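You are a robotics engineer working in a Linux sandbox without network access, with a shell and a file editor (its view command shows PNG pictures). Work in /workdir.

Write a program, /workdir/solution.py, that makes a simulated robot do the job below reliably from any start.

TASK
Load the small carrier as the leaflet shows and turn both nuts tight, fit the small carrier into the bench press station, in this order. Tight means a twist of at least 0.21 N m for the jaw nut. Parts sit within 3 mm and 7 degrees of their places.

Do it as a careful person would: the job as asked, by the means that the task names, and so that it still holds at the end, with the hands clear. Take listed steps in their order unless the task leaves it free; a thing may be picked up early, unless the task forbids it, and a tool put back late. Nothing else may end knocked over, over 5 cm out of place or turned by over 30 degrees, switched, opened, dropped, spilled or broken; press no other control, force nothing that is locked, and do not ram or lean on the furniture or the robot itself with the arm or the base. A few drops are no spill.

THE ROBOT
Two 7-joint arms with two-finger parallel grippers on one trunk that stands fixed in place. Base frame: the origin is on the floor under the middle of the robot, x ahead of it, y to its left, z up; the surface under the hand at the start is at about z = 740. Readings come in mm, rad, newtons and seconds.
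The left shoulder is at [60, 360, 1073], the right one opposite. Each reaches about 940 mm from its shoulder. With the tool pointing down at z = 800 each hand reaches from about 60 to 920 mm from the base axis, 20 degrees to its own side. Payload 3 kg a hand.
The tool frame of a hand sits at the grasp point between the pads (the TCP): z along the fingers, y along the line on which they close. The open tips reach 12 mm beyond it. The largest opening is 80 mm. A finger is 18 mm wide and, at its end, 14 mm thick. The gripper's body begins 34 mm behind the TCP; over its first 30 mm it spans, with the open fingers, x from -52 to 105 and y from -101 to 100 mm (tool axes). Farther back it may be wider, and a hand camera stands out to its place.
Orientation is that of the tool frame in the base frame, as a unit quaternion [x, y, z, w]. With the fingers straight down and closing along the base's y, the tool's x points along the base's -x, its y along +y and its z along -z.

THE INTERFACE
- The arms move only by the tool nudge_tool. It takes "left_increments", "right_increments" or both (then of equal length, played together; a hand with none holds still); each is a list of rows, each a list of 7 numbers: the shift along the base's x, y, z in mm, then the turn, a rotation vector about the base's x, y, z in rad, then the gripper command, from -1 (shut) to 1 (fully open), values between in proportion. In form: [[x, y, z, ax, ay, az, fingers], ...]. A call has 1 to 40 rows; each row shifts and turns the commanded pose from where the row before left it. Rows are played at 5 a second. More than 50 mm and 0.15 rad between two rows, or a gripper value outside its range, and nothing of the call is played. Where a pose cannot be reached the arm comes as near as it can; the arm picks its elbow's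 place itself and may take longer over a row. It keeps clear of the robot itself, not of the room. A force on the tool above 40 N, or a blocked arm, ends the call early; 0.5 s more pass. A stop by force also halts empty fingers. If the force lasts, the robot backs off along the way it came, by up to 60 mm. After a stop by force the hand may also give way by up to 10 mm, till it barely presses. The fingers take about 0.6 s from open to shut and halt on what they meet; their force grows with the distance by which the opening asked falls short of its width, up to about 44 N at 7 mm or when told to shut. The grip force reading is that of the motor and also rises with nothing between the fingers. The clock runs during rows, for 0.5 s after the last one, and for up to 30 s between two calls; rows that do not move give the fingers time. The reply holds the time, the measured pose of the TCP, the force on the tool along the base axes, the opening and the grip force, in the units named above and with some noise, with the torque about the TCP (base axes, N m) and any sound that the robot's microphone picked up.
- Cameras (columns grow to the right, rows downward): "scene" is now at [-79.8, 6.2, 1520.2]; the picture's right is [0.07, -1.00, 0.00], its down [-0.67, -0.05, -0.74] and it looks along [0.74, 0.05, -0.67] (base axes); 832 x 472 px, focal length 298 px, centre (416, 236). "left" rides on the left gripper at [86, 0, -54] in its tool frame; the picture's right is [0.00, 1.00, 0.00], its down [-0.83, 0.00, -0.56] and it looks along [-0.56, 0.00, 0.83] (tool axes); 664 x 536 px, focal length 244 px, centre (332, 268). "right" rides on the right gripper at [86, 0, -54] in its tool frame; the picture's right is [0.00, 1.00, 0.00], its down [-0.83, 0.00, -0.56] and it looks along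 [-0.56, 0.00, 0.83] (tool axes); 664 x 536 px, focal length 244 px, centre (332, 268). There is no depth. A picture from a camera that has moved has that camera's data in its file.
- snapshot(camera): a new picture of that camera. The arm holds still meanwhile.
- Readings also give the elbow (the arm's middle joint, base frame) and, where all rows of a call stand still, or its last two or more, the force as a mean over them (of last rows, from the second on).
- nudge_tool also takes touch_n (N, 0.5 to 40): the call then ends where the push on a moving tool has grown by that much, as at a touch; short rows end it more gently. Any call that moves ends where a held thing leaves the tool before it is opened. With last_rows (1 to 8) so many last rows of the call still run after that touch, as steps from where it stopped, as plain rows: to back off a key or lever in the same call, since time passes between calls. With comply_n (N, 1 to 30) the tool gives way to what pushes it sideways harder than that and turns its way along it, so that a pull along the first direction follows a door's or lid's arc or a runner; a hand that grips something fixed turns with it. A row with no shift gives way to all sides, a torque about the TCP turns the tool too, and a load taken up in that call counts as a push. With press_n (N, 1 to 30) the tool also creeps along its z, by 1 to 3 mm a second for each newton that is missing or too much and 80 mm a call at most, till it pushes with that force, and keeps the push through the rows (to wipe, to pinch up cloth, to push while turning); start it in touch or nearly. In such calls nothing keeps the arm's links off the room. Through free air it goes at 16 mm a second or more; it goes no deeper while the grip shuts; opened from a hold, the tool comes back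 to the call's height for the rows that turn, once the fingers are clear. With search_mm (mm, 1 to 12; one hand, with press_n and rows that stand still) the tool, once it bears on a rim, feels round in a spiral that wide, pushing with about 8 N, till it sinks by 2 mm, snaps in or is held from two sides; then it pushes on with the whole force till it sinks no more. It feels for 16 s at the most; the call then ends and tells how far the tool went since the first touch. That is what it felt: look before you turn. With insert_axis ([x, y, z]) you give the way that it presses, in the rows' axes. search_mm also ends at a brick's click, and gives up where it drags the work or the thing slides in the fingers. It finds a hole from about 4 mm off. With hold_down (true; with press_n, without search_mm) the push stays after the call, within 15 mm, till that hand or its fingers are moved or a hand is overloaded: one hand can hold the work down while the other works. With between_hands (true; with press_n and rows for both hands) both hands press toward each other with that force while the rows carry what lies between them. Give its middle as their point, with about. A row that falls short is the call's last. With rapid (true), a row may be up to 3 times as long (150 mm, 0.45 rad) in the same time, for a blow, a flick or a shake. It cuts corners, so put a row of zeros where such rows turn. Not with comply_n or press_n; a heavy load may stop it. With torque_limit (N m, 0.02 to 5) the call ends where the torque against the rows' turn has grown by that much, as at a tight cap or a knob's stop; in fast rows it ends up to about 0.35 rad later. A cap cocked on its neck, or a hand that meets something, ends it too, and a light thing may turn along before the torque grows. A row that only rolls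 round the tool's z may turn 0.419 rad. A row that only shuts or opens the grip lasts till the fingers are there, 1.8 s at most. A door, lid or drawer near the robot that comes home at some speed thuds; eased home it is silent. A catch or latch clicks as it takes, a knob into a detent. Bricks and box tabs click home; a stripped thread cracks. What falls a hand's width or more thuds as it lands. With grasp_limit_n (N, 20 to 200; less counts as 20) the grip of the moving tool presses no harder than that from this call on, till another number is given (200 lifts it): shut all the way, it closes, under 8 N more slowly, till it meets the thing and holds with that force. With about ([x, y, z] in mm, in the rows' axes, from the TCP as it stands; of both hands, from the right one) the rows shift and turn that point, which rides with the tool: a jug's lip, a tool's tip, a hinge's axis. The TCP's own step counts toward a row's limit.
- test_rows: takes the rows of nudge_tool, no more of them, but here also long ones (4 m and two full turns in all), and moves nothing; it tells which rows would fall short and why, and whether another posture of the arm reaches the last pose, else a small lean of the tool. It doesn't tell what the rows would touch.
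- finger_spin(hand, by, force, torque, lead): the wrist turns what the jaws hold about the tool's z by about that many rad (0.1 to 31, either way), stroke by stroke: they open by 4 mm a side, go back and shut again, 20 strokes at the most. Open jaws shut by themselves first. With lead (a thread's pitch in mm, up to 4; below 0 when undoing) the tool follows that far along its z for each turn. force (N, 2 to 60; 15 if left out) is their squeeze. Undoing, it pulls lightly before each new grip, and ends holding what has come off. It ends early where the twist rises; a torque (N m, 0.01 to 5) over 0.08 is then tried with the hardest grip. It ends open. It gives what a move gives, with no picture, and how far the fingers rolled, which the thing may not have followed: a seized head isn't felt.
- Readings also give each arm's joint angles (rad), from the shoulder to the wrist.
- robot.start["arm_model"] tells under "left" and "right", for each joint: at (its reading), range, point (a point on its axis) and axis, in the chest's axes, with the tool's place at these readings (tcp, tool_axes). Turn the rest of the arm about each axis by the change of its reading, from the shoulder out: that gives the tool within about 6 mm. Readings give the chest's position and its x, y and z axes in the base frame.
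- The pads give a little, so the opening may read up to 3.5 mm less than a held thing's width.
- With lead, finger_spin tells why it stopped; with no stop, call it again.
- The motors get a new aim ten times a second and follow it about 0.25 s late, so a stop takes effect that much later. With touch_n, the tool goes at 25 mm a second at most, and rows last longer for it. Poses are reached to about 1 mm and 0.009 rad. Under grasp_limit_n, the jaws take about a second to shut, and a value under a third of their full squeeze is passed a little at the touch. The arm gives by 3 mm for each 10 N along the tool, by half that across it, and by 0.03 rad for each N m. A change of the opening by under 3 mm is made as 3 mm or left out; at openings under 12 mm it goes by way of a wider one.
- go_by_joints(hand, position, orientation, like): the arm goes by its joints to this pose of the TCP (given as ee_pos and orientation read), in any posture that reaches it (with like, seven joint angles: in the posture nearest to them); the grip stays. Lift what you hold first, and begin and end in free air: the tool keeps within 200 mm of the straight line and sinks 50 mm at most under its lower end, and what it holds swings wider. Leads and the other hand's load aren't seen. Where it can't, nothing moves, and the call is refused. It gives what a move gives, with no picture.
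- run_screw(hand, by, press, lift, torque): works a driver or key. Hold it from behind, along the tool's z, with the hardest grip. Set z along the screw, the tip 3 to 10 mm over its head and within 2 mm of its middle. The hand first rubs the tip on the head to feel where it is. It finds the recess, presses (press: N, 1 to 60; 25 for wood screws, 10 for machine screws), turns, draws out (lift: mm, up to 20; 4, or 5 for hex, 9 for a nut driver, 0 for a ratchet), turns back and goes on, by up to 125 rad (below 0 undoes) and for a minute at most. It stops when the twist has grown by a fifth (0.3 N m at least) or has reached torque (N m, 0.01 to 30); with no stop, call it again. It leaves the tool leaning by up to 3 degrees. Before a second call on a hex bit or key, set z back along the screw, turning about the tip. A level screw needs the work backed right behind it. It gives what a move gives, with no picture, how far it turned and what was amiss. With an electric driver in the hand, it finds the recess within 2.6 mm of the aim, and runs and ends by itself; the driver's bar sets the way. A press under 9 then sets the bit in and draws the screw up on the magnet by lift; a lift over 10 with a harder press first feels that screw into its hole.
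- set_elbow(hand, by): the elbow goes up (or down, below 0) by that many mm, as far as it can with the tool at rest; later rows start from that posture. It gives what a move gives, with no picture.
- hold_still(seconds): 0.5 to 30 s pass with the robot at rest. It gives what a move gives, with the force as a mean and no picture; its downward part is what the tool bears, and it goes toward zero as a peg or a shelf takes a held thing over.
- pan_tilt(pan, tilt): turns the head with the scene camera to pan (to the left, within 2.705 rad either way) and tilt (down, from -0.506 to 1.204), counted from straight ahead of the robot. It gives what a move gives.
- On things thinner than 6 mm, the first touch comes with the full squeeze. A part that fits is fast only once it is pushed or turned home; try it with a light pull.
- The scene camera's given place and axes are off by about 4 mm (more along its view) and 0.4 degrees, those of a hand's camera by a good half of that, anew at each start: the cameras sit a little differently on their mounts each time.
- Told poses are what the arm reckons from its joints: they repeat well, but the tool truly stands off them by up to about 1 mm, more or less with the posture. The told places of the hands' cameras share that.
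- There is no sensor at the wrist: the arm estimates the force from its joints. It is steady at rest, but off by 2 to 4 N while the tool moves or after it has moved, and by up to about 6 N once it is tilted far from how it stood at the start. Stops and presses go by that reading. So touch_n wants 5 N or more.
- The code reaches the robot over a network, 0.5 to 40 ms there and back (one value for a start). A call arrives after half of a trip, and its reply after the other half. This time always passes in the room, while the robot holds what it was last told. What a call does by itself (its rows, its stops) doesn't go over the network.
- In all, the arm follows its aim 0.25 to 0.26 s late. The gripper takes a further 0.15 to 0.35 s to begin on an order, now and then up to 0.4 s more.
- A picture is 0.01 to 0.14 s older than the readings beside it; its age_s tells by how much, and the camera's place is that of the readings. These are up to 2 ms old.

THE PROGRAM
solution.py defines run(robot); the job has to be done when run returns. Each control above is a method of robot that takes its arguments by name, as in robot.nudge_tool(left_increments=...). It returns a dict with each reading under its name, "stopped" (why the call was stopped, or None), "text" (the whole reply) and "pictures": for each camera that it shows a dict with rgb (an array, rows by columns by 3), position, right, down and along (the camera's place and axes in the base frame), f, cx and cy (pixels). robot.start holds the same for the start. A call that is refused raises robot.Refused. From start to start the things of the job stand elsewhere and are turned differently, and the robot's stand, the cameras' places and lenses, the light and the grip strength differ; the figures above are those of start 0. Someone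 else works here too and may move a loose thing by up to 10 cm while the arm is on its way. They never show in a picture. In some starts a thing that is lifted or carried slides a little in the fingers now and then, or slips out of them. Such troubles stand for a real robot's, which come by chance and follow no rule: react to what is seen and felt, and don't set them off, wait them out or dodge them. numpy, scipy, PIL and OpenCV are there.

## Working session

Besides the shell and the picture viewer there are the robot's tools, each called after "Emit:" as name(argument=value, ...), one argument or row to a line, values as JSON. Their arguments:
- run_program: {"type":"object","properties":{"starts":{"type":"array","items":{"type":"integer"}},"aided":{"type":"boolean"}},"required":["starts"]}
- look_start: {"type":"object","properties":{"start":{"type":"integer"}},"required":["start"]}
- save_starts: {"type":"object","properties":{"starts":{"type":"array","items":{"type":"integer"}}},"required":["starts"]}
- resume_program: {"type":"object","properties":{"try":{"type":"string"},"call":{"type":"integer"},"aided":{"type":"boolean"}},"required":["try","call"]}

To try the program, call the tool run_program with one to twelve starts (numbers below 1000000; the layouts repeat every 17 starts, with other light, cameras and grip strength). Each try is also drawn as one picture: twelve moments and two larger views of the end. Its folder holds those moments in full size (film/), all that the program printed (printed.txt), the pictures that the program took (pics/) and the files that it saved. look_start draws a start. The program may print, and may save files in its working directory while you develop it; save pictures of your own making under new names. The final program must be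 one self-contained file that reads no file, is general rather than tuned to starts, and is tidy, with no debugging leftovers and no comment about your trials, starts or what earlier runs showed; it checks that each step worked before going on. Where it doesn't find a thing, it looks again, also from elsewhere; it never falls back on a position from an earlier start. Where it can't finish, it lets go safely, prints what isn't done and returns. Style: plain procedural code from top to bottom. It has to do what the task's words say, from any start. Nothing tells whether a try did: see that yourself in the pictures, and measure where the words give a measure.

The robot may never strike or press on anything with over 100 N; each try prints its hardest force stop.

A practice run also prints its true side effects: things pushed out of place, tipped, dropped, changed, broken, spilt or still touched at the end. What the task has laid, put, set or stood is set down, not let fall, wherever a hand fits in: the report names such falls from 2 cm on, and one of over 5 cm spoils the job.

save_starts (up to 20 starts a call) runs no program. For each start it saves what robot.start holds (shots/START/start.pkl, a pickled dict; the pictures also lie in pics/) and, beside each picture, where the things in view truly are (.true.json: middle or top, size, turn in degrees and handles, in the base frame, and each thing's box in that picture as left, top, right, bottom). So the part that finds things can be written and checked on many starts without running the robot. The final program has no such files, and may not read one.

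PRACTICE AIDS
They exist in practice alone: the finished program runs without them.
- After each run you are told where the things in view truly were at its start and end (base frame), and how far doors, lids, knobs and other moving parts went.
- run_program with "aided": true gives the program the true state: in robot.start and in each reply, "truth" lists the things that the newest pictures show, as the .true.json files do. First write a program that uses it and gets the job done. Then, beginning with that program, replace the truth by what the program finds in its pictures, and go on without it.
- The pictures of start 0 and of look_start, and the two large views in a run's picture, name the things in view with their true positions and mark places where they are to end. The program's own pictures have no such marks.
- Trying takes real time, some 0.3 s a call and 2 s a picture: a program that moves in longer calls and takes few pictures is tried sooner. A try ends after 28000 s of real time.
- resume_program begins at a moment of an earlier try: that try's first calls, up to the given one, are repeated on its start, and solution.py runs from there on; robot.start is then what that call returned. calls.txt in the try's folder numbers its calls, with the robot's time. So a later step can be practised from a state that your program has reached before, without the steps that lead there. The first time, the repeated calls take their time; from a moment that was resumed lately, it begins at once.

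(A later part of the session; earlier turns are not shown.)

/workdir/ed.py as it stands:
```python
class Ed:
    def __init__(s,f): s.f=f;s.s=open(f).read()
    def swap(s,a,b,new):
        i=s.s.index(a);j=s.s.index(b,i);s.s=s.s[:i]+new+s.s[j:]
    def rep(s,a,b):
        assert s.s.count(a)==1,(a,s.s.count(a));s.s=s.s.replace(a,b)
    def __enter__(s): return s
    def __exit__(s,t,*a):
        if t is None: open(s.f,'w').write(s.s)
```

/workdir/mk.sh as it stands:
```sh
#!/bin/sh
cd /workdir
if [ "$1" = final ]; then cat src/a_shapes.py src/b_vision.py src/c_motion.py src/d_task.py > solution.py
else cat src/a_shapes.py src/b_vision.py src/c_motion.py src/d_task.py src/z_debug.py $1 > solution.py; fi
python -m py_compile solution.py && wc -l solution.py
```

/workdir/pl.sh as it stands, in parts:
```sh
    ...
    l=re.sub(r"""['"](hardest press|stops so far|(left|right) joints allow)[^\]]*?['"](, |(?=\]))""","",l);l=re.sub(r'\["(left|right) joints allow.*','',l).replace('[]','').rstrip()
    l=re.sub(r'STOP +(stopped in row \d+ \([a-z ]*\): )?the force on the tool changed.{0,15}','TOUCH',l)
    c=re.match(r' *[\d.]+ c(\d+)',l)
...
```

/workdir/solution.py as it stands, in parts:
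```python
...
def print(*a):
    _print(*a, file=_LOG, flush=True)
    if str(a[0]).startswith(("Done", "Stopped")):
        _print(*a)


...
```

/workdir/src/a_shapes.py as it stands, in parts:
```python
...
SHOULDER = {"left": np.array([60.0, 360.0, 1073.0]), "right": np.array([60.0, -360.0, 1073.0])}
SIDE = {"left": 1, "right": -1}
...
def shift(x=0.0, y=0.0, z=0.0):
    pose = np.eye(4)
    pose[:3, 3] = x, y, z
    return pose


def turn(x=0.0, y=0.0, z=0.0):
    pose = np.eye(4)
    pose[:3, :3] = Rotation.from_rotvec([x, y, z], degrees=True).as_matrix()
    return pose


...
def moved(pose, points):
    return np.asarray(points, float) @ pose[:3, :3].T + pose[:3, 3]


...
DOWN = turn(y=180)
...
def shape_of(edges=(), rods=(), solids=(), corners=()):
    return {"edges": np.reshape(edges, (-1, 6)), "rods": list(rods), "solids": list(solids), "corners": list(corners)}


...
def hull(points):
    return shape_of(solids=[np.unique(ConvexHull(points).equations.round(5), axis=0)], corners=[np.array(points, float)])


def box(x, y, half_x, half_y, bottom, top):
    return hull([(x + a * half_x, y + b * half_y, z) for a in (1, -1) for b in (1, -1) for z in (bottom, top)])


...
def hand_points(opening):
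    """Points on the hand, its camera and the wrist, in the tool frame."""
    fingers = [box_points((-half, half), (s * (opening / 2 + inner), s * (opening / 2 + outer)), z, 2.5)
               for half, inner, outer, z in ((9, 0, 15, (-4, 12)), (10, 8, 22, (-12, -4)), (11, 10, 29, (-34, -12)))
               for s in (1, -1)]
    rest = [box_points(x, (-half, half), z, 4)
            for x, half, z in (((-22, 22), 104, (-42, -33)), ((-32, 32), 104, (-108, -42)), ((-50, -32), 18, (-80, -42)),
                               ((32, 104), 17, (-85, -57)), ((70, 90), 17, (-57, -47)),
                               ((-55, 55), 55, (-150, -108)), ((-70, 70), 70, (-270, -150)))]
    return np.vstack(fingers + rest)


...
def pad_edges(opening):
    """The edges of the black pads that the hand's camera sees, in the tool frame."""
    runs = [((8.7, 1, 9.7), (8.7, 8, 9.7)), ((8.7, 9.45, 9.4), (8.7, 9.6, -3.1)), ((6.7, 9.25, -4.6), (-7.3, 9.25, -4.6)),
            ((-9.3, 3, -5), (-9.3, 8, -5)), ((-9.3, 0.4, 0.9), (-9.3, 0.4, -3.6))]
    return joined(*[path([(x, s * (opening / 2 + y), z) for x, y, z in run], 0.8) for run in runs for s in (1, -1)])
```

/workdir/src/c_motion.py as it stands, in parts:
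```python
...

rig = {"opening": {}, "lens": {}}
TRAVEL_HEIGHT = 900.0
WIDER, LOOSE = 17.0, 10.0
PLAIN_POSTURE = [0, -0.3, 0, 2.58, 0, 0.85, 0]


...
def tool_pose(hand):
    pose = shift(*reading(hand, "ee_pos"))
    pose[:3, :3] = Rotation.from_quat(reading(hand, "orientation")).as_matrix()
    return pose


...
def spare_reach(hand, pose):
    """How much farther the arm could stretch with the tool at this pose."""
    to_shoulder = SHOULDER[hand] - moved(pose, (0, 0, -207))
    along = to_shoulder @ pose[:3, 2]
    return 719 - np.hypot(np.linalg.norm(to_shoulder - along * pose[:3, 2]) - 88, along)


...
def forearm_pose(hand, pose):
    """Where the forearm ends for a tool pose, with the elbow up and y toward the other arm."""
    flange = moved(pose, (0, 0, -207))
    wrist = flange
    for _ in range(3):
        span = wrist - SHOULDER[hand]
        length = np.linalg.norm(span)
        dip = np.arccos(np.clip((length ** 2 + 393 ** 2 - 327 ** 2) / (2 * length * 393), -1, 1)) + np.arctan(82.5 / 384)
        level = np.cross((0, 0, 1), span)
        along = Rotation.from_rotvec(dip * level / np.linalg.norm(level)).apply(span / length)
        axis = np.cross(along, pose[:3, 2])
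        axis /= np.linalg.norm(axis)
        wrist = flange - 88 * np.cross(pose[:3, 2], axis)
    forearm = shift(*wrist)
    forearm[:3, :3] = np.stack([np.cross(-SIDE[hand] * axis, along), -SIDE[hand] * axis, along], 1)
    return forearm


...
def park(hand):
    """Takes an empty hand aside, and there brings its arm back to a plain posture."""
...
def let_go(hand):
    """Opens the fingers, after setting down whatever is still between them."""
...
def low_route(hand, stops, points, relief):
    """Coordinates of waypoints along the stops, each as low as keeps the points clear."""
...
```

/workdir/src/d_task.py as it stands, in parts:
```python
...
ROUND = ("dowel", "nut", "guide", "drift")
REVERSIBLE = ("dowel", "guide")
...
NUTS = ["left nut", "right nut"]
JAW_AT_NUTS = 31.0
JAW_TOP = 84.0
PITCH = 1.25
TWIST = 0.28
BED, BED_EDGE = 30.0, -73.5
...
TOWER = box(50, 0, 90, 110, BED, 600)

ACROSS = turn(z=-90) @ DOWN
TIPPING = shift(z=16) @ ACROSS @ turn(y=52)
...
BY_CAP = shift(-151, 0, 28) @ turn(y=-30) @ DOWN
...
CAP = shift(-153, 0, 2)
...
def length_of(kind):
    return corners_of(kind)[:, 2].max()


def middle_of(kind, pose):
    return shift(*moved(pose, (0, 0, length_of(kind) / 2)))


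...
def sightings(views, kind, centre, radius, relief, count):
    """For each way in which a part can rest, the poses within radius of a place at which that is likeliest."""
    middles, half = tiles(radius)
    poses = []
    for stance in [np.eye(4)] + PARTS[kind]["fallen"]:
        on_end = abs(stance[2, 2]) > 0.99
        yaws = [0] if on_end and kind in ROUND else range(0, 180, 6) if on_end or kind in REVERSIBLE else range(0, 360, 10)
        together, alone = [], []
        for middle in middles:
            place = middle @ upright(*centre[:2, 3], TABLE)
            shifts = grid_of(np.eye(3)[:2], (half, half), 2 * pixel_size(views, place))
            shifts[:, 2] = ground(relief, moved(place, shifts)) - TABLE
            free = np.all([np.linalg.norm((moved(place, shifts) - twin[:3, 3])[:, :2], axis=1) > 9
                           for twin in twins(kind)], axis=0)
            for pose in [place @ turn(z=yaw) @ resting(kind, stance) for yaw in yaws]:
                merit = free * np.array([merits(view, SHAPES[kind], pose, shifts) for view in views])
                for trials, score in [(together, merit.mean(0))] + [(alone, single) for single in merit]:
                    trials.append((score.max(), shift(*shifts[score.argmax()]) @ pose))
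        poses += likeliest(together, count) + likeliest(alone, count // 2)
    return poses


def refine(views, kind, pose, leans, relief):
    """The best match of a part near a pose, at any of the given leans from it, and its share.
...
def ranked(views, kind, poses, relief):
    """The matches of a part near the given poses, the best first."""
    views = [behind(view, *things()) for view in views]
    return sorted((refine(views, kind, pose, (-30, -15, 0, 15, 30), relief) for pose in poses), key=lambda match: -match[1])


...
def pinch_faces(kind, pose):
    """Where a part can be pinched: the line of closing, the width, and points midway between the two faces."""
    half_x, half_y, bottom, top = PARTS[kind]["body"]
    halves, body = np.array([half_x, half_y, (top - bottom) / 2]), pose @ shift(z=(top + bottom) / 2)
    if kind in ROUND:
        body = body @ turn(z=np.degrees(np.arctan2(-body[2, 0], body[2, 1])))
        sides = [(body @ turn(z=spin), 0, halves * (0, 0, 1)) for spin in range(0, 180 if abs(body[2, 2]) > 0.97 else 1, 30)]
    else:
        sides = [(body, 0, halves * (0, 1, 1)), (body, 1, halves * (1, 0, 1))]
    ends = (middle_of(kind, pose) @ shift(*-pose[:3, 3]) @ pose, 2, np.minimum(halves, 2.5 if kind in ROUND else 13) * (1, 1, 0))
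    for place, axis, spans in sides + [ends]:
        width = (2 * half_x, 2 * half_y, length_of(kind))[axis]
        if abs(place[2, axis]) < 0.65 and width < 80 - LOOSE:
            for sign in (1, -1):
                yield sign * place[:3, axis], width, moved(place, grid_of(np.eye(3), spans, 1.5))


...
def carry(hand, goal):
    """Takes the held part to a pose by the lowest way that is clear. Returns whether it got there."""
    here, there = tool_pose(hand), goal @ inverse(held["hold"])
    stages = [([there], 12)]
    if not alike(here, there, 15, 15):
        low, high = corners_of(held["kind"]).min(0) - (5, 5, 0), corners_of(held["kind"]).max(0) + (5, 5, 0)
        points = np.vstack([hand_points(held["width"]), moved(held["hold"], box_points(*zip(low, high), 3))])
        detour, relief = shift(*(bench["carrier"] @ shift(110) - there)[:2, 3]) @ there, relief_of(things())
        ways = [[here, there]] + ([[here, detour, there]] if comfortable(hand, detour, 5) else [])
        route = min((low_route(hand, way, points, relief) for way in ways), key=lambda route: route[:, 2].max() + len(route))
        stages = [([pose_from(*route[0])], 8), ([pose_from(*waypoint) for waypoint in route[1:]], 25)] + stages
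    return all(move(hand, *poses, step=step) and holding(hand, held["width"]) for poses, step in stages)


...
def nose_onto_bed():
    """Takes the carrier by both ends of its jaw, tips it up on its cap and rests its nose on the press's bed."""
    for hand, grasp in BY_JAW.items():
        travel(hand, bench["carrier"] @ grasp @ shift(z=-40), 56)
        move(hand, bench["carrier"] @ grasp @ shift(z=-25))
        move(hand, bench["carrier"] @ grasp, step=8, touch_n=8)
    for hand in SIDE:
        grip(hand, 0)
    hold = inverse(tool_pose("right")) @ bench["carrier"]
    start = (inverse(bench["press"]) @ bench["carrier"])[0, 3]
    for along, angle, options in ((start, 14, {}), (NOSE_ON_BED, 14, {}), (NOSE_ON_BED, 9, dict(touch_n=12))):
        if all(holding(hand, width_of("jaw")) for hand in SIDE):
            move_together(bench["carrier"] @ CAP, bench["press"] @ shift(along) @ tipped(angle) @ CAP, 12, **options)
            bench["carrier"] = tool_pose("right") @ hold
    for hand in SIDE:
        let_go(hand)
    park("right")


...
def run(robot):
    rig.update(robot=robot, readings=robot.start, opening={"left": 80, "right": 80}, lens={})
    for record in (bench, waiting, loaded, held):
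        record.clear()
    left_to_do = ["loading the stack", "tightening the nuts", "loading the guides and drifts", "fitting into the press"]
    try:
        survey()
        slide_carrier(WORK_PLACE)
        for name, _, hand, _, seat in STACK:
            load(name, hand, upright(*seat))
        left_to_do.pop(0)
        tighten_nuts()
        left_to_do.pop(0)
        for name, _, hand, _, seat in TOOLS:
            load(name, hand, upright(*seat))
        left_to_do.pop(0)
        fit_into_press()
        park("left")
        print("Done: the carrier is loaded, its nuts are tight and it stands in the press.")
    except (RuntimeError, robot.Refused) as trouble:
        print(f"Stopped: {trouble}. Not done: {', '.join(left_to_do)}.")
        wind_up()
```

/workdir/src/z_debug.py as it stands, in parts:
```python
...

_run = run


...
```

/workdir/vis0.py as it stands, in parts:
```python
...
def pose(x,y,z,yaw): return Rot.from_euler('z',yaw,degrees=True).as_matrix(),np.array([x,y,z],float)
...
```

```bash
cd /workdir && sed -e 's/stopped in row/STOP row/; s/the force on the tool changed.*//' runs/037_start49/log.txt | cut -c1-250
```

```text
 844.6 c537 == fit_into_press
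 844.6 c537 == slide_carrier
 844.6 c537 == see_at_press
 846.4 c540   #540 see_at_press stack (797.7 88.5 739.3 y-0.6 t0.3) share 0.87 | true-est [-0.2  0.2] z [740.0, 838.0] yaw -1.0 tilt 0
 846.4 c540   #540 see_at_press press (961.2 90.3 738.5 y0.0 t0.0) share 0.99 
 846.4 c540 == nose_onto_bed
 858.4 c543    l nose_onto_bed {'touch_n': 8} [798.7 157.5 820.8] F [0.7, -1.5, 1.2] Tz 0.08 w 56.0 0.1  
 865.1 c546    r nose_onto_bed {'touch_n': 8} [797.3  18.8 820.2] F [-1.8, -0.3, 2.4] Tz 0.17 w 55.6 0.1  
 867.1 c547    l nose_onto_bed {} [798.5 156.8 821. ] F [0.3, -0.2, -0.7] Tz 0.0 w 35.8 21.7  
 868.5 c548    r nose_onto_bed {} [797.3  18.8 820.2] F [-2.2, -0.3, 2.3] Tz 0.08 w 35.8 21.5  
 871.0 c549    both l [778.9 157.3 846.3] F [1.8, -2.9, -11.6] T [0.05, 0.23, 0.08] w 36.5 22.0  
 871.0 c549    both r [778.5  20.6 848.8] F [-2.0, 0.3, 1.9] T [0.17, -0.09, -0.14] w 41.9 0.2  
 872.6 c550 !! forced loss right
 875.7 c552    r mt {} [778.6  20.9 856.2] F [-1.6, -0.5, -2.0] Tz -0.23 w 27.9 22.1  
 875.7 c553 !! [([735.0, 93.0, 799.0], -88.0, 9, [730.0, 868.0]), ([781.0, 90.0, 834.0], -89.0, 9, [816.0, 851.0])] [-0.6  1.2  1.   1.6 -0.5  0.6 -1.3] [ 0.2  1.   0.4  1.3  0.4  0.5 -1.6]
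 877.6 c554    l let_go {'touch_n': 6} [779.9 159.4 840.2] F [-1.0, 0.4, -2.4] Tz 0.25 w 33.5 21.6 STOP  the held thing left the tool; the commanded  
 879.0 c555    l let_go {} [779.9 159.4 840.2] F [-0.7, 0.1, 0.3] Tz 0.25 w 46.4 0.1  
 886.7 c558 == see_at_press
 891.9 c561   #561 see_at_press stack (784.8 96.9 739.3 y1.7 t0.4) share 0.86 | true-est [ 0.4 -0.2] z [740.0, 838.0] yaw 2.0 tilt 0
 891.9 c561   #561 see_at_press press (960.9 90.8 738.8 y0.0 t0.1) share 0.97 
 891.9 c561 == slide_carrier
 900.4 c564   #564 follow_carrier stack (784.8 96.3 739.6 y1.3 t0.3) share 0.83 | true-est [ 0.4 -0.1] z [740.0, 838.0] yaw 2.0 tilt 0
 904.4 c566    l take_hold {'touch_n': 8} [678.4  94.3 764.8] F [0.6, -1.8, -0.2] Tz 0.2 w 56.0 0.0  
 905.8 c567    l take_hold {} [678.4  94.  764.8] F [0.2, -2.2, 0.1] Tz 0.51 w 28.1 22.1  
 908.0 c569    l slide_carrier {} [692.7  90.8 764.7] F [-0.1, -1.6, -0.1] Tz 0.14 w 56.0 0.1  
 911.4 c573   #573 follow_carrier stack (798.9 91.5 739.5 y0.4 t0.2) share 0.77 | true-est [-0.4  0. ] z [740.0, 838.0] yaw 1.0 tilt 0
 913.5 c574 == see_at_press
 916.0 c577   #577 see_at_press stack (798.3 92.0 739.4 y0.8 t0.3) share 0.89 | true-est [ 0.1 -0.1] z [740.0, 838.0] yaw 1.0 tilt 0
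 916.0 c577   #577 see_at_press press (962.0 90.5 738.7 y-0.0 t0.0) share 0.98 
 916.0 c577 == nose_onto_bed
 928.0 c580    l nose_onto_bed {'touch_n': 8} [797.8 160.7 820.8] F [-2.1, 0.5, 0.0] Tz 0.38 w 56.0 0.0  
 934.4 c583    r nose_onto_bed {'touch_n': 8} [799.5  23.4 819.6] F [0.0, -1.1, 1.3] Tz 0.15 w 56.0 0.0  
 935.8 c584    l nose_onto_bed {} [797.8 160.3 821. ] F [-1.3, -0.8, -0.1] Tz 0.11 w 35.8 21.8  
 937.6 c585    r nose_onto_bed {} [799.5  23.4 819.6] F [-0.1, -1.5, 1.5] Tz 0.09 w 36.0 22.2  
 940.5 c586    both l [774.7 158.9 852.2] F [1.3, 1.2, -9.5] T [0.0, 0.13, 0.04] w 35.8 22.2  
 940.5 c586    both r [775.4  21.8 850.9] F [-0.2, 0.0, -6.4] T [0.08, 0.37, -0.09] w 35.8 22.0  
 940.5 c587 !! [([734.0, 90.0, 809.0], -90.0, 13, [738.0, 881.0]), ([775.0, 91.0, 850.0], -90.0, 13, [841.0, 859.0])] [-0.6  1.1  1.   1.6 -0.4  0.5 -1.4] [ 0.1  1.   0.4  1.4  0.4  0.5 -1.6]
 942.5 c588    both l [808.9 159.9 854.5] F [-1.3, -0.8, 0.0] T [0.09, -0.17, 0.31] w 41.9 0.1  
 942.5 c588    both r [807.5  23.5 853.4] F [-2.9, 0.9, -9.1] T [-0.07, 0.04, 0.17] w 37.1 21.9  
 944.1 c589 !! forced loss left
 946.5 c591    l mt {} [808.4 160.5 863.1] F [-0.3, -1.0, -0.2] Tz 0.09 w 0.0 17.3  
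 946.5 c592 !! [([762.0, 85.0, 805.0], -92.0, 13, [740.0, 870.0]), ([811.0, 90.0, 834.0], -92.0, 12, [812.0, 857.0])] [-0.5  1.2  1.   1.5 -0.4  0.6 -1.4] [ 0.2  1.1  0.4  1.1  0.3  0.6 -1.6]
 950.5 c594    r let_go {'touch_n': 6} [810.5  21.8 841.4] F [0.4, -2.0, -6.6] Tz 0.0 w 37.1 21.8 STOP  
 951.8 c595    r let_go {} [809.2  23.1 841.5] F [-0.3, 0.2, 3.0] Tz 0.05 w 47.2 0.0  
 957.3 c597 == see_at_press
 962.6 c600   #600 see_at_press stack (811.9 84.3 739.5 y-0.3 t0.2) share 0.87 | true-est [ 0.5 -0.5] z [740.0, 838.0] yaw 0.0 tilt 0
 962.6 c600   #600 see_at_press press (962.0 90.6 738.8 y0.0 t0.0) share 0.98 
 962.6 c600 == nose_onto_bed
 974.5 c603    l nose_onto_bed {'touch_n': 8} [812.4 153.3 820.4] F [0.5, -0.3, 0.7] Tz -0.03 w 56.0 0.1  
 981.1 c606    r nose_onto_bed {'touch_n': 8} [812.   14.9 821.3] F [0.1, -0.7, 3.8] Tz 0.16 w 56.0 0.0  
 982.4 c607    l nose_onto_bed {} [812.5 153.4 820.3] F [-0.4, -0.2, -1.3] Tz 0.05 w 35.8 21.5  
 983.7 c608    r nose_onto_bed {} [811.9  15.  821.3] F [0.2, -1.1, 4.1] Tz 0.24 w 35.8 22.0  
 986.7 c609    both l [788.4 159.2 851.2] F [0.0, 2.9, -8.4] T [0.04, 0.12, -0.03] w 35.8 22.0  
 986.7 c609    both r [789.3  20.9 851.9] F [-0.2, -1.2, -7.6] T [0.11, 0.13, -0.02] w 35.8 22.1  
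 986.7 c610 !! [([748.0, 89.0, 809.0], -89.0, 13, [738.0, 880.0]), ([789.0, 90.0, 850.0], -90.0, 13, [840.0, 859.0])] [-0.5  1.1  0.9  1.6 -0.4  0.5 -1.4] [ 0.2  1.   0.4  1.3  0.4  0.5 -1.6]
 990.2 c611    both l [831.8 159.9 855.4] F [-4.0, 0.2, -9.6] T [0.19, 0.03, -0.11] w 36.2 22.2  
 990.2 c611    both r [832.3  21.8 858.5] F [-0.4, 0.9, 2.4] T [-0.03, 0.02, 0.11] w 41.9 0.0  
 991.7 c612 !! forced loss right
 994.0 c614    r mt {} [831.9  22.3 863.4] F [-1.4, 3.5, 2.0] Tz -0.03 w 28.6 22.3  
 994.0 c615 !! [([792.0, 93.0, 808.0], -88.0, 13, [733.0, 884.0]), ([835.0, 91.0, 847.0], -89.0, 13, [831.0, 863.0])] [-0.4  1.2  0.9  1.3 -0.4  0.6 -1.5] [ 0.2  1.2  0.3  0.9  0.3  0.7 -1.6]
 995.6 c616    l let_go {'touch_n': 6} [832.4 160.2 850.2] F [0.9, -0.4, -11.7] Tz 0.24 w 36.4 22.0 STOP  
 997.0 c617    l let_go {} [832.6 160.1 851.3] F [-0.8, -0.9, -0.1] Tz 0.08 w 46.3 0.1  
 999.5 c619    r let_go {'touch_n': 6} [831.9  23.1 864.1] F [-1.6, -0.5, 2.3] Tz -0.09 w 28.8 21.7 STOP  
1000.6 c620    r let_go {} [831.8  23.1 864.1] F [-1.4, -0.6, 0.4] Tz -0.03 w 38.9 0.1  
1006.5 c622 == see_at_press
1011.7 c625   #625 see_at_press stack (848.2 91.3 762.5 y0.6 t9.4) share 0.79 | true-est [0.7 0.4] z [738.0, 869.0] yaw 0.0 tilt 10
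1011.7 c625   #625 see_at_press press (960.5 90.3 739.4 y0.0 t0.0) share 0.86 
1011.7 c625 == push_home
1022.2 c628    l push_home {'touch_n': 8} [738.9  90.  768.8] F [0.0, -1.2, 0.6] Tz 0.08 w 52.0 0.0  
1024.5 c629    l push_home {} [738.3  90.1 768.5] F [1.3, -1.0, 0.3] Tz -0.05 w 28.1 21.9  
1033.0 c631    l push_home {'touch_n': 23} [855.2  90.  796.9] F [0.7, -2.3, -6.7] Tz 0.01 w 28.1 22.2 STOP  
1037.4 c635    l push_home {} [853.2  89.7 796. ] F [1.5, -1.0, 0.3] Tz 0.13 w 52.0 0.1  
1039.3 c636 == see_at_press
1042.0 c639   #639 see_at_press stack (958.1 90.1 768.9 y0.2 t0.2) share 0.84 | true-est [-0.5  0.3] z [770.0, 868.0] yaw 0.0 tilt 0
1042.0 c639   #639 see_at_press press (960.1 90.5 738.7 y-0.0 t0.0) share 0.98 
1051.5 c641   by joints left [-0.3 -0.3  0.3  2.6  0.1  0.9 -0.1] [-0.  -0.3  0.   2.6  0.   0.8 -0. ] 
Done
1051.5 c641 RETURNED
```

```bash
cd /workdir && cat src/b_vision.py; ./mk.sh final; awk 'length>120 {print FILENAME": "FNR": "length}' src/[a-d]_*.py; python - <<'EOF'
import ast,re,collections
s=open('/workdir/solution.py').read()
t=ast.parse(s)
names=collections.Counter(n.id for n in ast.walk(t) if isinstance(n,ast.Name) and isinstance(n.ctx,ast.Load))
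for n in t.body:
    if isinstance(n,ast.FunctionDef):
        if not names[n.name]: print("unused def",n.name)
        loads={x.id for x in ast.walk(n) if isinstance(x,ast.Name) and isinstance(x.ctx,ast.Load)}
        for a in n.args.args:
            if a.arg not in loads: print("unused arg",n.name,a.arg)
        for x in ast.walk(n):
            if isinstance(x,ast.Name) and isinstance(x.ctx,ast.Store) and x.id not in loads and x.id!="_": print("unused local",n.name,x.id)
    elif isinstance(n,ast.Assign):
        for x in ast.walk(n):
            if isinstance(x,ast.Name) and isinstance(x.ctx,ast.Store) and not names[x.id]: print("unused const",x.id)
    elif isinstance(n,(ast.Import,ast.ImportFrom)):
        for a in n.names:
            if not names[a.asname or a.name]: print("unused import",a.name)
EOF
```

```text
# ---------------------------------------------------------------- matching shapes to pictures
# A view has the picture, the camera's pose and lens, and the solids that may hide a thing.

HAND_ROW = 446
DIRECTIONS = 8


def pixels(view, points):
    """Where points given in the camera's axes lie in the picture."""
    return view["centre"] + view["f"] * points[..., :2] / np.maximum(points[..., 2:], 1.0)


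def in_picture(view, spots):
    height, width = view["rgb"].shape[:2]
    return ((spots[..., 0] > 3) & (spots[..., 0] < width - 3)
            & (spots[..., 1] > 3) & (spots[..., 1] < min(HAND_ROW, height - 3)))


def unhidden(points, eye, solids):
    planes, firsts = np.vstack(solids), np.cumsum([0] + [len(solid) for solid in solids[:-1]])
    room = -0.35 - planes[:, 3] - points @ planes[:, :3].T
    rate = (eye - points) @ planes[:, :3].T
    rate[abs(rate) < 1e-9] = 1e-9
    enters = np.maximum.reduceat(np.where(rate < 0, room / rate, 0), firsts, axis=1)
    leaves = np.minimum.reduceat(np.where(rate > 0, room / rate, 1), firsts, axis=1)
    return (np.maximum(enters, 0) >= np.minimum(leaves, 1)).all(1)


def seen_edges(view, shape, pose):
    """The edge points that nothing hides: in the shape's axes, in the camera's, and their normals in the picture."""
    eye = moved(inverse(pose), view["camera"][:3, 3])
    edges = [shape["edges"]]
    for x, y, radius, bottom, top in shape["rods"]:
        bearing = np.arctan2(eye[1] - y, eye[0] - x)
        graze = np.arccos(min(1.0, radius / max(np.hypot(eye[0] - x, eye[1] - y), 1e-6)))
        for angle in (bearing + graze, bearing - graze):
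            at = (x + radius * np.cos(angle), y + radius * np.sin(angle))
            edges.append(line((*at, bottom), (*at, top), max(2.0, (top - bottom) / 12)))
    edges = np.vstack(edges)
    for solids in (shape["solids"], [planes @ pose for planes in view["solids"]]):
        if solids:
            edges = edges[unhidden(edges[:, :3], eye, solids)]
    relative = inverse(view["camera"]) @ pose
    points = moved(relative, edges[:, :3])
    along = pixels(view, points + 0.1 * edges[:, 3:] @ relative[:3, :3].T) - pixels(view, points)
    normals = np.stack([along[:, 1], -along[:, 0]], 1) / (np.linalg.norm(along, axis=1, keepdims=True) + 1e-12)
    ahead = points[:, 2] > 15
    return edges[ahead, :3], points[ahead], normals[ahead]


def edge_offsets(view, spots, normals, reach):
    """For each spot: how far along its normal the likeliest edge lies, and how clear that edge is (0 to 1)."""
    steps = np.arange(-reach - 2, reach + 2.01, 0.5)
    across = np.stack([-normals[:, 1], normals[:, 0]], 1)
    strips = []
    for aside in (-1.2, 0, 1.2):
        grid = (spots[:, None] + steps[:, None] * normals[:, None] + aside * across[:, None] - 0.5).astype(np.float32)
        strips.append(cv2.remap(view["rgb"], grid[..., 0], grid[..., 1], cv2.INTER_CUBIC,
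                                borderMode=cv2.BORDER_REPLICATE))
    profile = np.mean(strips, 0)
    slope = 2 * np.linalg.norm(gaussian_filter1d(profile, 1.0, axis=1, order=1), axis=2)
    askew = np.linalg.norm(strips[2] - strips[0], axis=2) / 2.4
    clear = np.clip((slope - askew) / (5 + 0.05 * profile.mean(2)) - 0.25, 0, 1)
    peak = (slope >= np.roll(slope, 1, 1)) & (slope > np.roll(slope, -1, 1)) & (abs(steps) <= reach)
    merit = peak * clear * slope ** 0.3 * np.exp(-(steps / reach) ** 2)
    rows, best = np.arange(len(spots)), np.clip(merit.argmax(1), 1, len(steps) - 2)
    before, top, after = slope[rows, best - 1], slope[rows, best], slope[rows, best + 1]
    fine = np.clip(0.5 * (before - after) / np.minimum(before - 2 * top + after, -1e-6), -1, 1)
    return steps[best] + 0.5 * fine, clear[rows, best] * peak[rows, best]


def matches(view, shape, pose, reach):
    """A row for each visible edge point: how six small changes of the pose move it, its offset and its clearness."""
    local, points, normals = seen_edges(view, shape, pose)
    spots = pixels(view, points)
    keep = in_picture(view, spots)
    if keep.sum() < max(12, 0.25 * len(keep)):
        return np.zeros((0, 8))
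    local, points, normals, spots = local[keep], points[keep], normals[keep], spots[keep]
    pull = np.hstack([normals, -(normals * points[:, :2]).sum(1, keepdims=True) / points[:, 2:]])
    pull = pull * view["f"] / points[:, 2:] @ (inverse(view["camera"]) @ pose)[:3, :3]
    return np.column_stack([pull, np.radians(np.cross(local, pull)), *edge_offsets(view, spots, normals, reach)])


def fit(views, shape, pose, spread, reaches=(4, 3, 2, 2, 2)):
    """Refines a pose that is known to within spread (three shifts and three turns in its own axes).

    Returns the pose and the share of the shape's visible edges that the pictures bear out.
    """
    start, change, share = pose, np.zeros(6), 0.0
    stiffness = 1 / np.square(np.array(spread, float))
    for reach in reaches:
        rows = np.vstack([matches(view, shape, pose, reach) for view in views])
        if not len(rows):
            return start, 0.0
        slopes, offsets, clear = rows[:, :6], rows[:, 6], rows[:, 7]
        weights = 2 * clear / (1 + (offsets / (0.4 * reach)) ** 2) ** 2
        change += np.linalg.solve(slopes.T @ (slopes * weights[:, None]) + np.diag(stiffness),
                                  slopes.T @ (weights * offsets) - stiffness * change)
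        pose = start @ shift(*change[:3]) @ turn(*change[3:])
        share = np.mean(np.minimum(2 * clear, 1) * np.clip(1.6 - abs(offsets), 0, 1))
    return pose, share


def edge_maps(view):
    """For each direction, a picture of how clear an edge of that direction is near each pixel."""
    if "maps" not in view:
        smooth = cv2.GaussianBlur(view["rgb"], (0, 0), 0.7)
        right, down = cv2.Sobel(smooth, -1, 1, 0) / 8, cv2.Sobel(smooth, -1, 0, 1) / 8
        slopes = [np.linalg.norm(right * np.cos(a) + down * np.sin(a), axis=2)
                  for a in np.linspace(0, np.pi, DIRECTIONS, endpoint=False)]
        maps = []
        for k, slope in enumerate(slopes):
            clear = np.maximum(slope - 1.3 * slopes[k - DIRECTIONS // 2] - 1, 0)
            clear = (clear / (clear + 2 + 0.03 * smooth.mean(2))).astype(np.float32)
            maps.append(cv2.GaussianBlur(cv2.dilate(clear, np.ones((3, 3), np.uint8)), (0, 0), 1.0))
        view["maps"] = np.array(maps)
    return view["maps"]


def merits(view, shape, pose, shifts):
    """How well the shape matches the picture at each of the given shifts of a pose (base axes)."""
    _, points, normals = seen_edges(view, shape, pose)
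    if len(points) < 12:
        return np.zeros(len(shifts))
    some = np.unique(np.linspace(0, len(points) - 1, 90).astype(int))
    ways = np.round(np.arctan2(normals[some, 1], normals[some, 0]) / np.pi * DIRECTIONS).astype(int) % DIRECTIONS
    spots = pixels(view, points[some] + (shifts @ view["camera"][:3, :3])[:, None])
    inside = in_picture(view, spots)
    spots = (spots * inside[..., None]).astype(int)
    return np.where(inside, edge_maps(view)[ways, spots[..., 1], spots[..., 0]], 0.1).sum(1) / (len(some) + 8)


def pixel_size(views, pose):
    return min(np.linalg.norm(pose[:3, 3] - view["camera"][:3, 3]) / view["f"] for view in views)


def grid_of(axes, half_widths, gap):
    steps = [np.linspace(-half, half, 1 + 2 * int(half / gap + 0.9)) for half in half_widths]
    return np.stack(np.meshgrid(*steps), -1).reshape(-1, len(steps)) @ np.array(axes, float)


def likeliest(trials, count):
    """The poses of the best trials (merit, pose), no more than two of them at one place."""
    poses = []
    for _, pose in sorted(trials, key=lambda trial: -trial[0]):
        if len(poses) < count and sum(np.linalg.norm(pose[:3, 3] - other[:3, 3]) < 8 for other in poses) < 2:
            poses.append(pose)
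    return poses


def search(views, shape, poses, axes, half_widths, spread):
    """Tries each pose, shifted along the axes, and refines the likeliest. Returns the best pose and its share."""
    trials = []
    for pose in poses:
        shifts = grid_of(axes, half_widths, 2.4 * pixel_size(views, pose))
        merit = sum(merits(view, shape, pose, shifts) for view in views)
        trials += [(merit[k], shift(*shifts[k]) @ pose) for k in {merit.argmax(), len(shifts) // 2}]
    best = max(likeliest(trials, 10), key=lambda start: fit(views, shape, start, spread)[1])
    nudges = [np.multiply(axis, by * pixel_size(views, best)) for axis in axes for by in (-5, -2.5, 2.5, 5)]
    return max((fit(views, shape, shift(*nudge) @ best, spread) for nudge in [np.zeros(3)] + nudges),
               key=lambda found: found[1])


def tiles(radius):
    """The middles of tiles that cover a square, and half a tile's width."""
    count = int(np.ceil(radius / 25))
    middles = (2 * np.arange(count) + 1 - count) * radius / count
    return [shift(x, y) for x in middles for y in middles], radius / count


def search_level(view, shape, guess, radius, yaws):
    """Searches the level of guess, within radius of it and at the given turns from it."""
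    middles, half = tiles(radius)
    poses = [middle @ guess @ turn(z=yaw) for middle in middles for yaw in yaws]
    height = 0.002 * np.linalg.norm(guess[:3, 3] - view["camera"][:3, 3])
    return search([view], shape, poses, np.eye(3)[:2], (half, half), (4, 4, height, 0.1, 0.1, 4))


def lens_pose(view, tool, opening):
    """Where a hand's camera truly sits on its tool, from how it sees the two pads."""
    pads = pad_edges(opening)
    view = dict(view, camera=tool @ LENS, solids=[])
    across, downward, along = view["camera"][:3, :3].T
    poses = [shift(*along * depth) @ tool for depth in range(-12, 13, 2)]
    pose, share = search([view], pads, poses, [across, downward], (8, 8), (2, 2, 2, 0.15, 0.15, 0.15))
    pose, share = fit([view], pads, pose, (2, 2, 2, 0.15, 0.15, 0.15))
    return inverse(pose) @ view["camera"], share
1511 solution.py
src/a_shapes.py: 117: 121
src/a_shapes.py: 206: 121
src/a_shapes.py: 223: 122
src/c_motion.py: 67: 121
src/d_task.py: 198: 123
src/d_task.py: 253: 124
src/d_task.py: 325: 125
src/d_task.py: 328: 129
src/d_task.py: 469: 125
```

```bash
cd /workdir && cat > e3.py <<'EOF'
from ed import Ed
with Ed("src/a_shapes.py") as e:
    e.rep('''    return shape_of(solids=[np.unique(ConvexHull(points).equations.round(5), axis=0)], corners=[np.array(points, float)])''',
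'''    planes = np.unique(ConvexHull(points).equations.round(5), axis=0)
    return shape_of(solids=[planes], corners=[np.array(points, float)])''')
    e.rep('''            for x, half, z in (((-22, 22), 104, (-42, -33)), ((-32, 32), 104, (-108, -42)), ((-50, -32), 18, (-80, -42)),
                               ((32, 104), 17, (-85, -57)), ((70, 90), 17, (-57, -47)),
''','''            for x, half, z in (((-22, 22), 104, (-42, -33)), ((-32, 32), 104, (-108, -42)),
                               ((-50, -32), 18, (-80, -42)), ((32, 104), 17, (-85, -57)), ((70, 90), 17, (-57, -47)),
''')
    e.rep('''    runs = [((8.7, 1, 9.7), (8.7, 8, 9.7)), ((8.7, 9.45, 9.4), (8.7, 9.6, -3.1)), ((6.7, 9.25, -4.6), (-7.3, 9.25, -4.6)),
            ((-9.3, 3, -5), (-9.3, 8, -5)), ((-9.3, 0.4, 0.9), (-9.3, 0.4, -3.6))]''',
'''    runs = [((8.7, 1, 9.7), (8.7, 8, 9.7)), ((8.7, 9.45, 9.4), (8.7, 9.6, -3.1)),
            ((6.7, 9.25, -4.6), (-7.3, 9.25, -4.6)),
            ((-9.3, 3, -5), (-9.3, 8, -5)), ((-9.3, 0.4, 0.9), (-9.3, 0.4, -3.6))]''')
with Ed("src/c_motion.py") as e:
    e.rep('''        dip = np.arccos(np.clip((length ** 2 + 393 ** 2 - 327 ** 2) / (2 * length * 393), -1, 1)) + np.arctan(82.5 / 384)
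''','''        cosine = (length ** 2 + FOREARM ** 2 - UPPER_ARM ** 2) / (2 * length * FOREARM)
        dip = np.arccos(np.clip(cosine, -1, 1)) + ELBOW_CRANK
''')
    e.rep('''    flange = moved(pose, (0, 0, -207))''','''    flange = moved(pose, (0, 0, -HAND_LENGTH))''')
    e.rep('''        wrist = flange - 88 * np.cross''','''        wrist = flange - WRIST_OFFSET * np.cross''')
    e.rep('''    to_shoulder = SHOULDER[hand] - moved(pose, (0, 0, -207))
    along = to_shoulder @ pose[:3, 2]
    return 719 - np.hypot(np.linalg.norm(to_shoulder - along * pose[:3, 2]) - 88, along)''',
'''    to_shoulder = SHOULDER[hand] - moved(pose, (0, 0, -HAND_LENGTH))
    along = to_shoulder @ pose[:3, 2]
    across = np.linalg.norm(to_shoulder - along * pose[:3, 2])
    return UPPER_ARM + FOREARM - 1 - np.hypot(across - WRIST_OFFSET, along)''')
    e.rep('''rig = {"opening": {}, "lens": {}}
TRAVEL_HEIGHT = 900.0
WIDER, LOOSE = 17.0, 10.0
PLAIN_POSTURE = [0, -0.3, 0, 2.58, 0, 0.85, 0]
''','''UPPER_ARM, FOREARM, WRIST_OFFSET, HAND_LENGTH = 327.0, 393.0, 88.0, 207.0
ELBOW_CRANK = np.arctan(82.5 / 384)
PLAIN_POSTURE = [0, -0.3, 0, 2.58, 0, 0.85, 0]
TRAVEL_HEIGHT = 900.0
WIDER, LOOSE = 17.0, 10.0   # how far beyond a part's width the fingers open, to look at it and to let it go

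rig = {}    # the robot, its last readings, the openings asked of its hands and the poses of their cameras
''')
with Ed("src/d_task.py") as e:
    e.rep('''        yaws = [0] if on_end and kind in ROUND else range(0, 180, 6) if on_end or kind in REVERSIBLE else range(0, 360, 10)
''','''        if on_end and kind in ROUND:
            yaws = [0]
        else:
            yaws = range(0, 180, 6) if on_end or kind in REVERSIBLE else range(0, 360, 10)
''')
    e.rep('''    return sorted((refine(views, kind, pose, (-30, -15, 0, 15, 30), relief) for pose in poses), key=lambda match: -match[1])''',
'''    found = [refine(views, kind, pose, (-30, -15, 0, 15, 30), relief) for pose in poses]
    return sorted(found, key=lambda match: -match[1])''')
    e.rep('''        sides = [(body @ turn(z=spin), 0, halves * (0, 0, 1)) for spin in range(0, 180 if abs(body[2, 2]) > 0.97 else 1, 30)]
''','''        spins = range(0, 180, 30) if abs(body[2, 2]) > 0.97 else [0]
        sides = [(body @ turn(z=spin), 0, halves * (0, 0, 1)) for spin in spins]
''')
    e.rep('''    ends = (middle_of(kind, pose) @ shift(*-pose[:3, 3]) @ pose, 2, np.minimum(halves, 2.5 if kind in ROUND else 13) * (1, 1, 0))
''','''    end_spans = np.minimum(halves, 2.5 if kind in ROUND else 13) * (1, 1, 0)
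    ends = (pose @ shift(z=length_of(kind) / 2), 2, end_spans)
''')
    e.rep('''        route = min((low_route(hand, way, points, relief) for way in ways), key=lambda route: route[:, 2].max() + len(route))
''','''        routes = [low_route(hand, way, points, relief) for way in ways]
        route = min(routes, key=lambda route: route[:, 2].max() + len(route))
''')
    e.rep('''    for hand in SIDE:
        if tool_pose(hand)[2, 3] < TRAVEL_HEIGHT or rig["opening"][hand] == 0:
            let_go(hand)
    for hand in SIDE:
        park(hand)
''','''    busy = [hand for hand in SIDE if tool_pose(hand)[2, 3] < TRAVEL_HEIGHT or rig["opening"][hand] == 0]
    for action, hands in ((let_go, busy), (park, SIDE)):
        for hand in hands:
            with contextlib.suppress(rig["robot"].Refused):
                action(hand)
''')
    e.rep('''    except (RuntimeError, robot.Refused) as trouble:''','''    except (RuntimeError, ValueError, robot.Refused) as trouble:''')
    e.rep('''JAW_AT_NUTS = 31.0
JAW_TOP = 84.0
PITCH = 1.25
TWIST = 0.28
BED, BED_EDGE = 30.0, -73.5
WORK_PLACE, BEFORE_BED, NOSE_ON_BED = -320.0, -162.0, -105.0
TOWER = box(50, 0, 90, 110, BED, 600)

ACROSS''','''JAW_AT_NUTS = 31.0      # the x on its board at which the jaw comes close to the nuts
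JAW_TOP = 84.0          # in the carrier
PITCH = 1.25
TWIST = 0.28            # N m, a third more than the task asks

# In the press's axes: its bed, the carrier's places along x, and the room that its column and head take.
BED, BED_EDGE = 30.0, -73.5
WORK_PLACE, BEFORE_BED, NOSE_ON_BED = -320.0, -162.0, -105.0
TOWER = box(50, 0, 90, 110, BED, 600)

# Poses of the tool: on a part, on a part that is to be tipped up, and on the carrier, which tips about CAP.
ACROSS''')
    e.rep('''BY_JAW = {hand: shift(0, 69 * side, 81) @ turn(x=-35 * side) @ turn(z=-90 * side) @ DOWN for hand, side in SIDE.items()}''',
'''BY_JAW = {hand: shift(0, 69 * s, 81) @ turn(x=-35 * s) @ turn(z=-90 * s) @ DOWN for hand, s in SIDE.items()}''')
with Ed("src/z_debug.py") as e:
    e.rep('''_run = run
''','''_wind = wind_up


def wind_up():
    _tb.print_exc(limit=-4, file=_LOG)
    _wind()


_run = run
''')
EOF
python e3.py && ./mk.sh && awk 'length>120 {print FILENAME": "FNR": "length}' src/[a-d]_*.py; sed -n 283,325p src/d_task.py | head -80; sed -n 325,345p src/d_task.py
```

```text
1720 solution.py
    relief, checked = relief_of(things()), []
    guesses = [last] + [pose for _, other, owner, home, seat in STACK + TOOLS if other == kind
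                        for pose in (bench[BOARDS[owner]] @ upright(*home), bench["carrier"] @ upright(*seat))]
    elsewhere = [bench["press"] @ shift(x, y) for x in (-350, -160) for y in range(-320, 631, 190)]
    for centre in [lost] + sorted(elsewhere, key=lambda centre: apart(centre, lost)):
        views = list(itertools.islice(overviews(hand_for(hand, centre), centre), 3))
        poses = sightings(views, kind, centre, 100, relief, max(3, 10 - 4 * len(PARTS[kind]["fallen"])))
        poses += [guess for guess in guesses if apart(guess, centre) < 150]
        for guess, far_share in ranked(views, kind, poses, relief):
            middle = middle_of(kind, guess)
            if far_share > 0.55 and all(apart(middle, other) > 12 for other in checked):
                checked.append(middle)
                pose, share = look_closely(hand, kind, middle, [guess] + guesses, relief)
                if share > 0.62:
                    return pose
    raise RuntimeError(f"the {name} was not found")


# ---------------------------------------------------------------- choosing a grip
# A hold is a part's pose in the tool frame.

def hold_for_seat(hand, kind, seat, hold, width, relief):
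    """The hold, counted so that the hand fits over the seat; None where it fits in no way."""
    grasp, usual = inverse(hold), usual_grasp(kind)
    as_usual = alike(grasp, usual, 6, 8) and grasp[2, 3] > usual[2, 3] - 2
    for same in equals(kind, hold):
        tool = bench["carrier"] @ seat @ inverse(same)
        if comfortable(hand, tool) if as_usual else usable(hand, tool, width + LOOSE, relief, 5):
            return same
    return None


def hold_for_bench(kind, hold, width):
    """The hold and the pose of rest, as near to standing as can be, for setting a part down; None if there is none."""
    for stance in [np.eye(4)] + PARTS[kind]["fallen"]:
        rest = resting(kind, stance)
        same = min(equals(kind, hold), key=lambda same: tilt_of(rest @ inverse(same) @ DOWN))
        tool = rest @ inverse(same)
        if tilt_of(tool @ DOWN) < STEEPEST and moved(tool, hand_points(width + LOOSE))[:, 2].min() > 0:
            return same, rest
    return None



def pinch_faces(kind, pose):
    """Where a part can be pinched: the line of closing, the width, and points midway between the two faces."""
    half_x, half_y, bottom, top = PARTS[kind]["body"]
    halves, body = np.array([half_x, half_y, (top - bottom) / 2]), pose @ shift(z=(top + bottom) / 2)
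    if kind in ROUND:
        body = body @ turn(z=np.degrees(np.arctan2(-body[2, 0], body[2, 1])))
        spins = range(0, 180, 30) if abs(body[2, 2]) > 0.97 else [0]
        sides = [(body @ turn(z=spin), 0, halves * (0, 0, 1)) for spin in spins]
    else:
        sides = [(body, 0, halves * (0, 1, 1)), (body, 1, halves * (1, 0, 1))]
    end_spans = np.minimum(halves, 2.5 if kind in ROUND else 13) * (1, 1, 0)
    ends = (pose @ shift(z=length_of(kind) / 2), 2, end_spans)
    for place, axis, spans in sides + [ends]:
        width = (2 * half_x, 2 * half_y, length_of(kind))[axis]
        if abs(place[2, axis]) < 0.65 and width < 80 - LOOSE:
            for sign in (1, -1):
                yield sign * place[:3, axis], width, moved(place, grid_of(np.eye(3), spans, 1.5))


def pinches(hand, kind, pose, relief):
```

```bash
cd /workdir && python - <<'EOF'
import re
for f in ("a_shapes","b_vision","c_motion","d_task"):
    p=f"src/{f}.py"; s=open(p).read()
    s=re.sub(r"\n{4,}","\n\n\n",s)
    open(p,"w").write(s)
EOF
./mk.sh; cat pl.sh
```

```text
1720 solution.py
#!/usr/bin/env python3
"""pl.sh RUN [from to] [-s]: compact log"""
import sys,re
short='-s' in sys.argv;A=[a for a in sys.argv[1:] if a!='-s']
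a,b=(int(A[1]),int(A[2])) if len(A)>2 else (0,99999)
last=None
import os
D=f'/workdir/runs/{A[0]}/'
for l in open(D+('log.txt' if os.path.exists(D+'log.txt') else 'printed.txt')):
    l=l.rstrip();note=''
    m=re.search(r"hardest press of base, trunk or arm so far: (\d+)",l);n=re.search(r"stops so far: (\d+), the hardest at (\d+)",l)
    state=(m and m.group(1),n and n.group(2))
    if (m or n) and state!=last: note=' <<press %s, stop %s>>'%state;last=state
    l=re.sub(r"""['"](hardest press|stops so far|(left|right) joints allow)[^\]]*?['"](, |(?=\]))""","",l);l=re.sub(r'\["(left|right) joints allow.*','',l).replace('[]','').rstrip()
    l=re.sub(r'STOP +(stopped in row \d+ \([a-z ]*\): )?the force on the tool changed.{0,15}','TOUCH',l)
    c=re.match(r' *[\d.]+ c(\d+)',l)
    if c and not a<=int(c.group(1))<=b: continue
    if not note:
        if re.search(r"c\d+ +[lr] \w+ \{\} .* [\d.]+$",l) and not re.search(r' (pick|take_hold|let_go|tighten) ',l): continue
        if 'refine 5' in l or ' find ' in l: continue
        if short and not re.search(r'==|!!|refine 3|grasp|Stopped|Done|Error|STOP|thud|Traceback|RETURN',l): continue
        if short and re.search('== (find_loose|see_at|tighten |run_down|slide_c|load|tighten_nuts|fit_into)|torque_limit|RETURNED',l): continue
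    print(re.sub(r' +',' ',l)[:170]+note)
```

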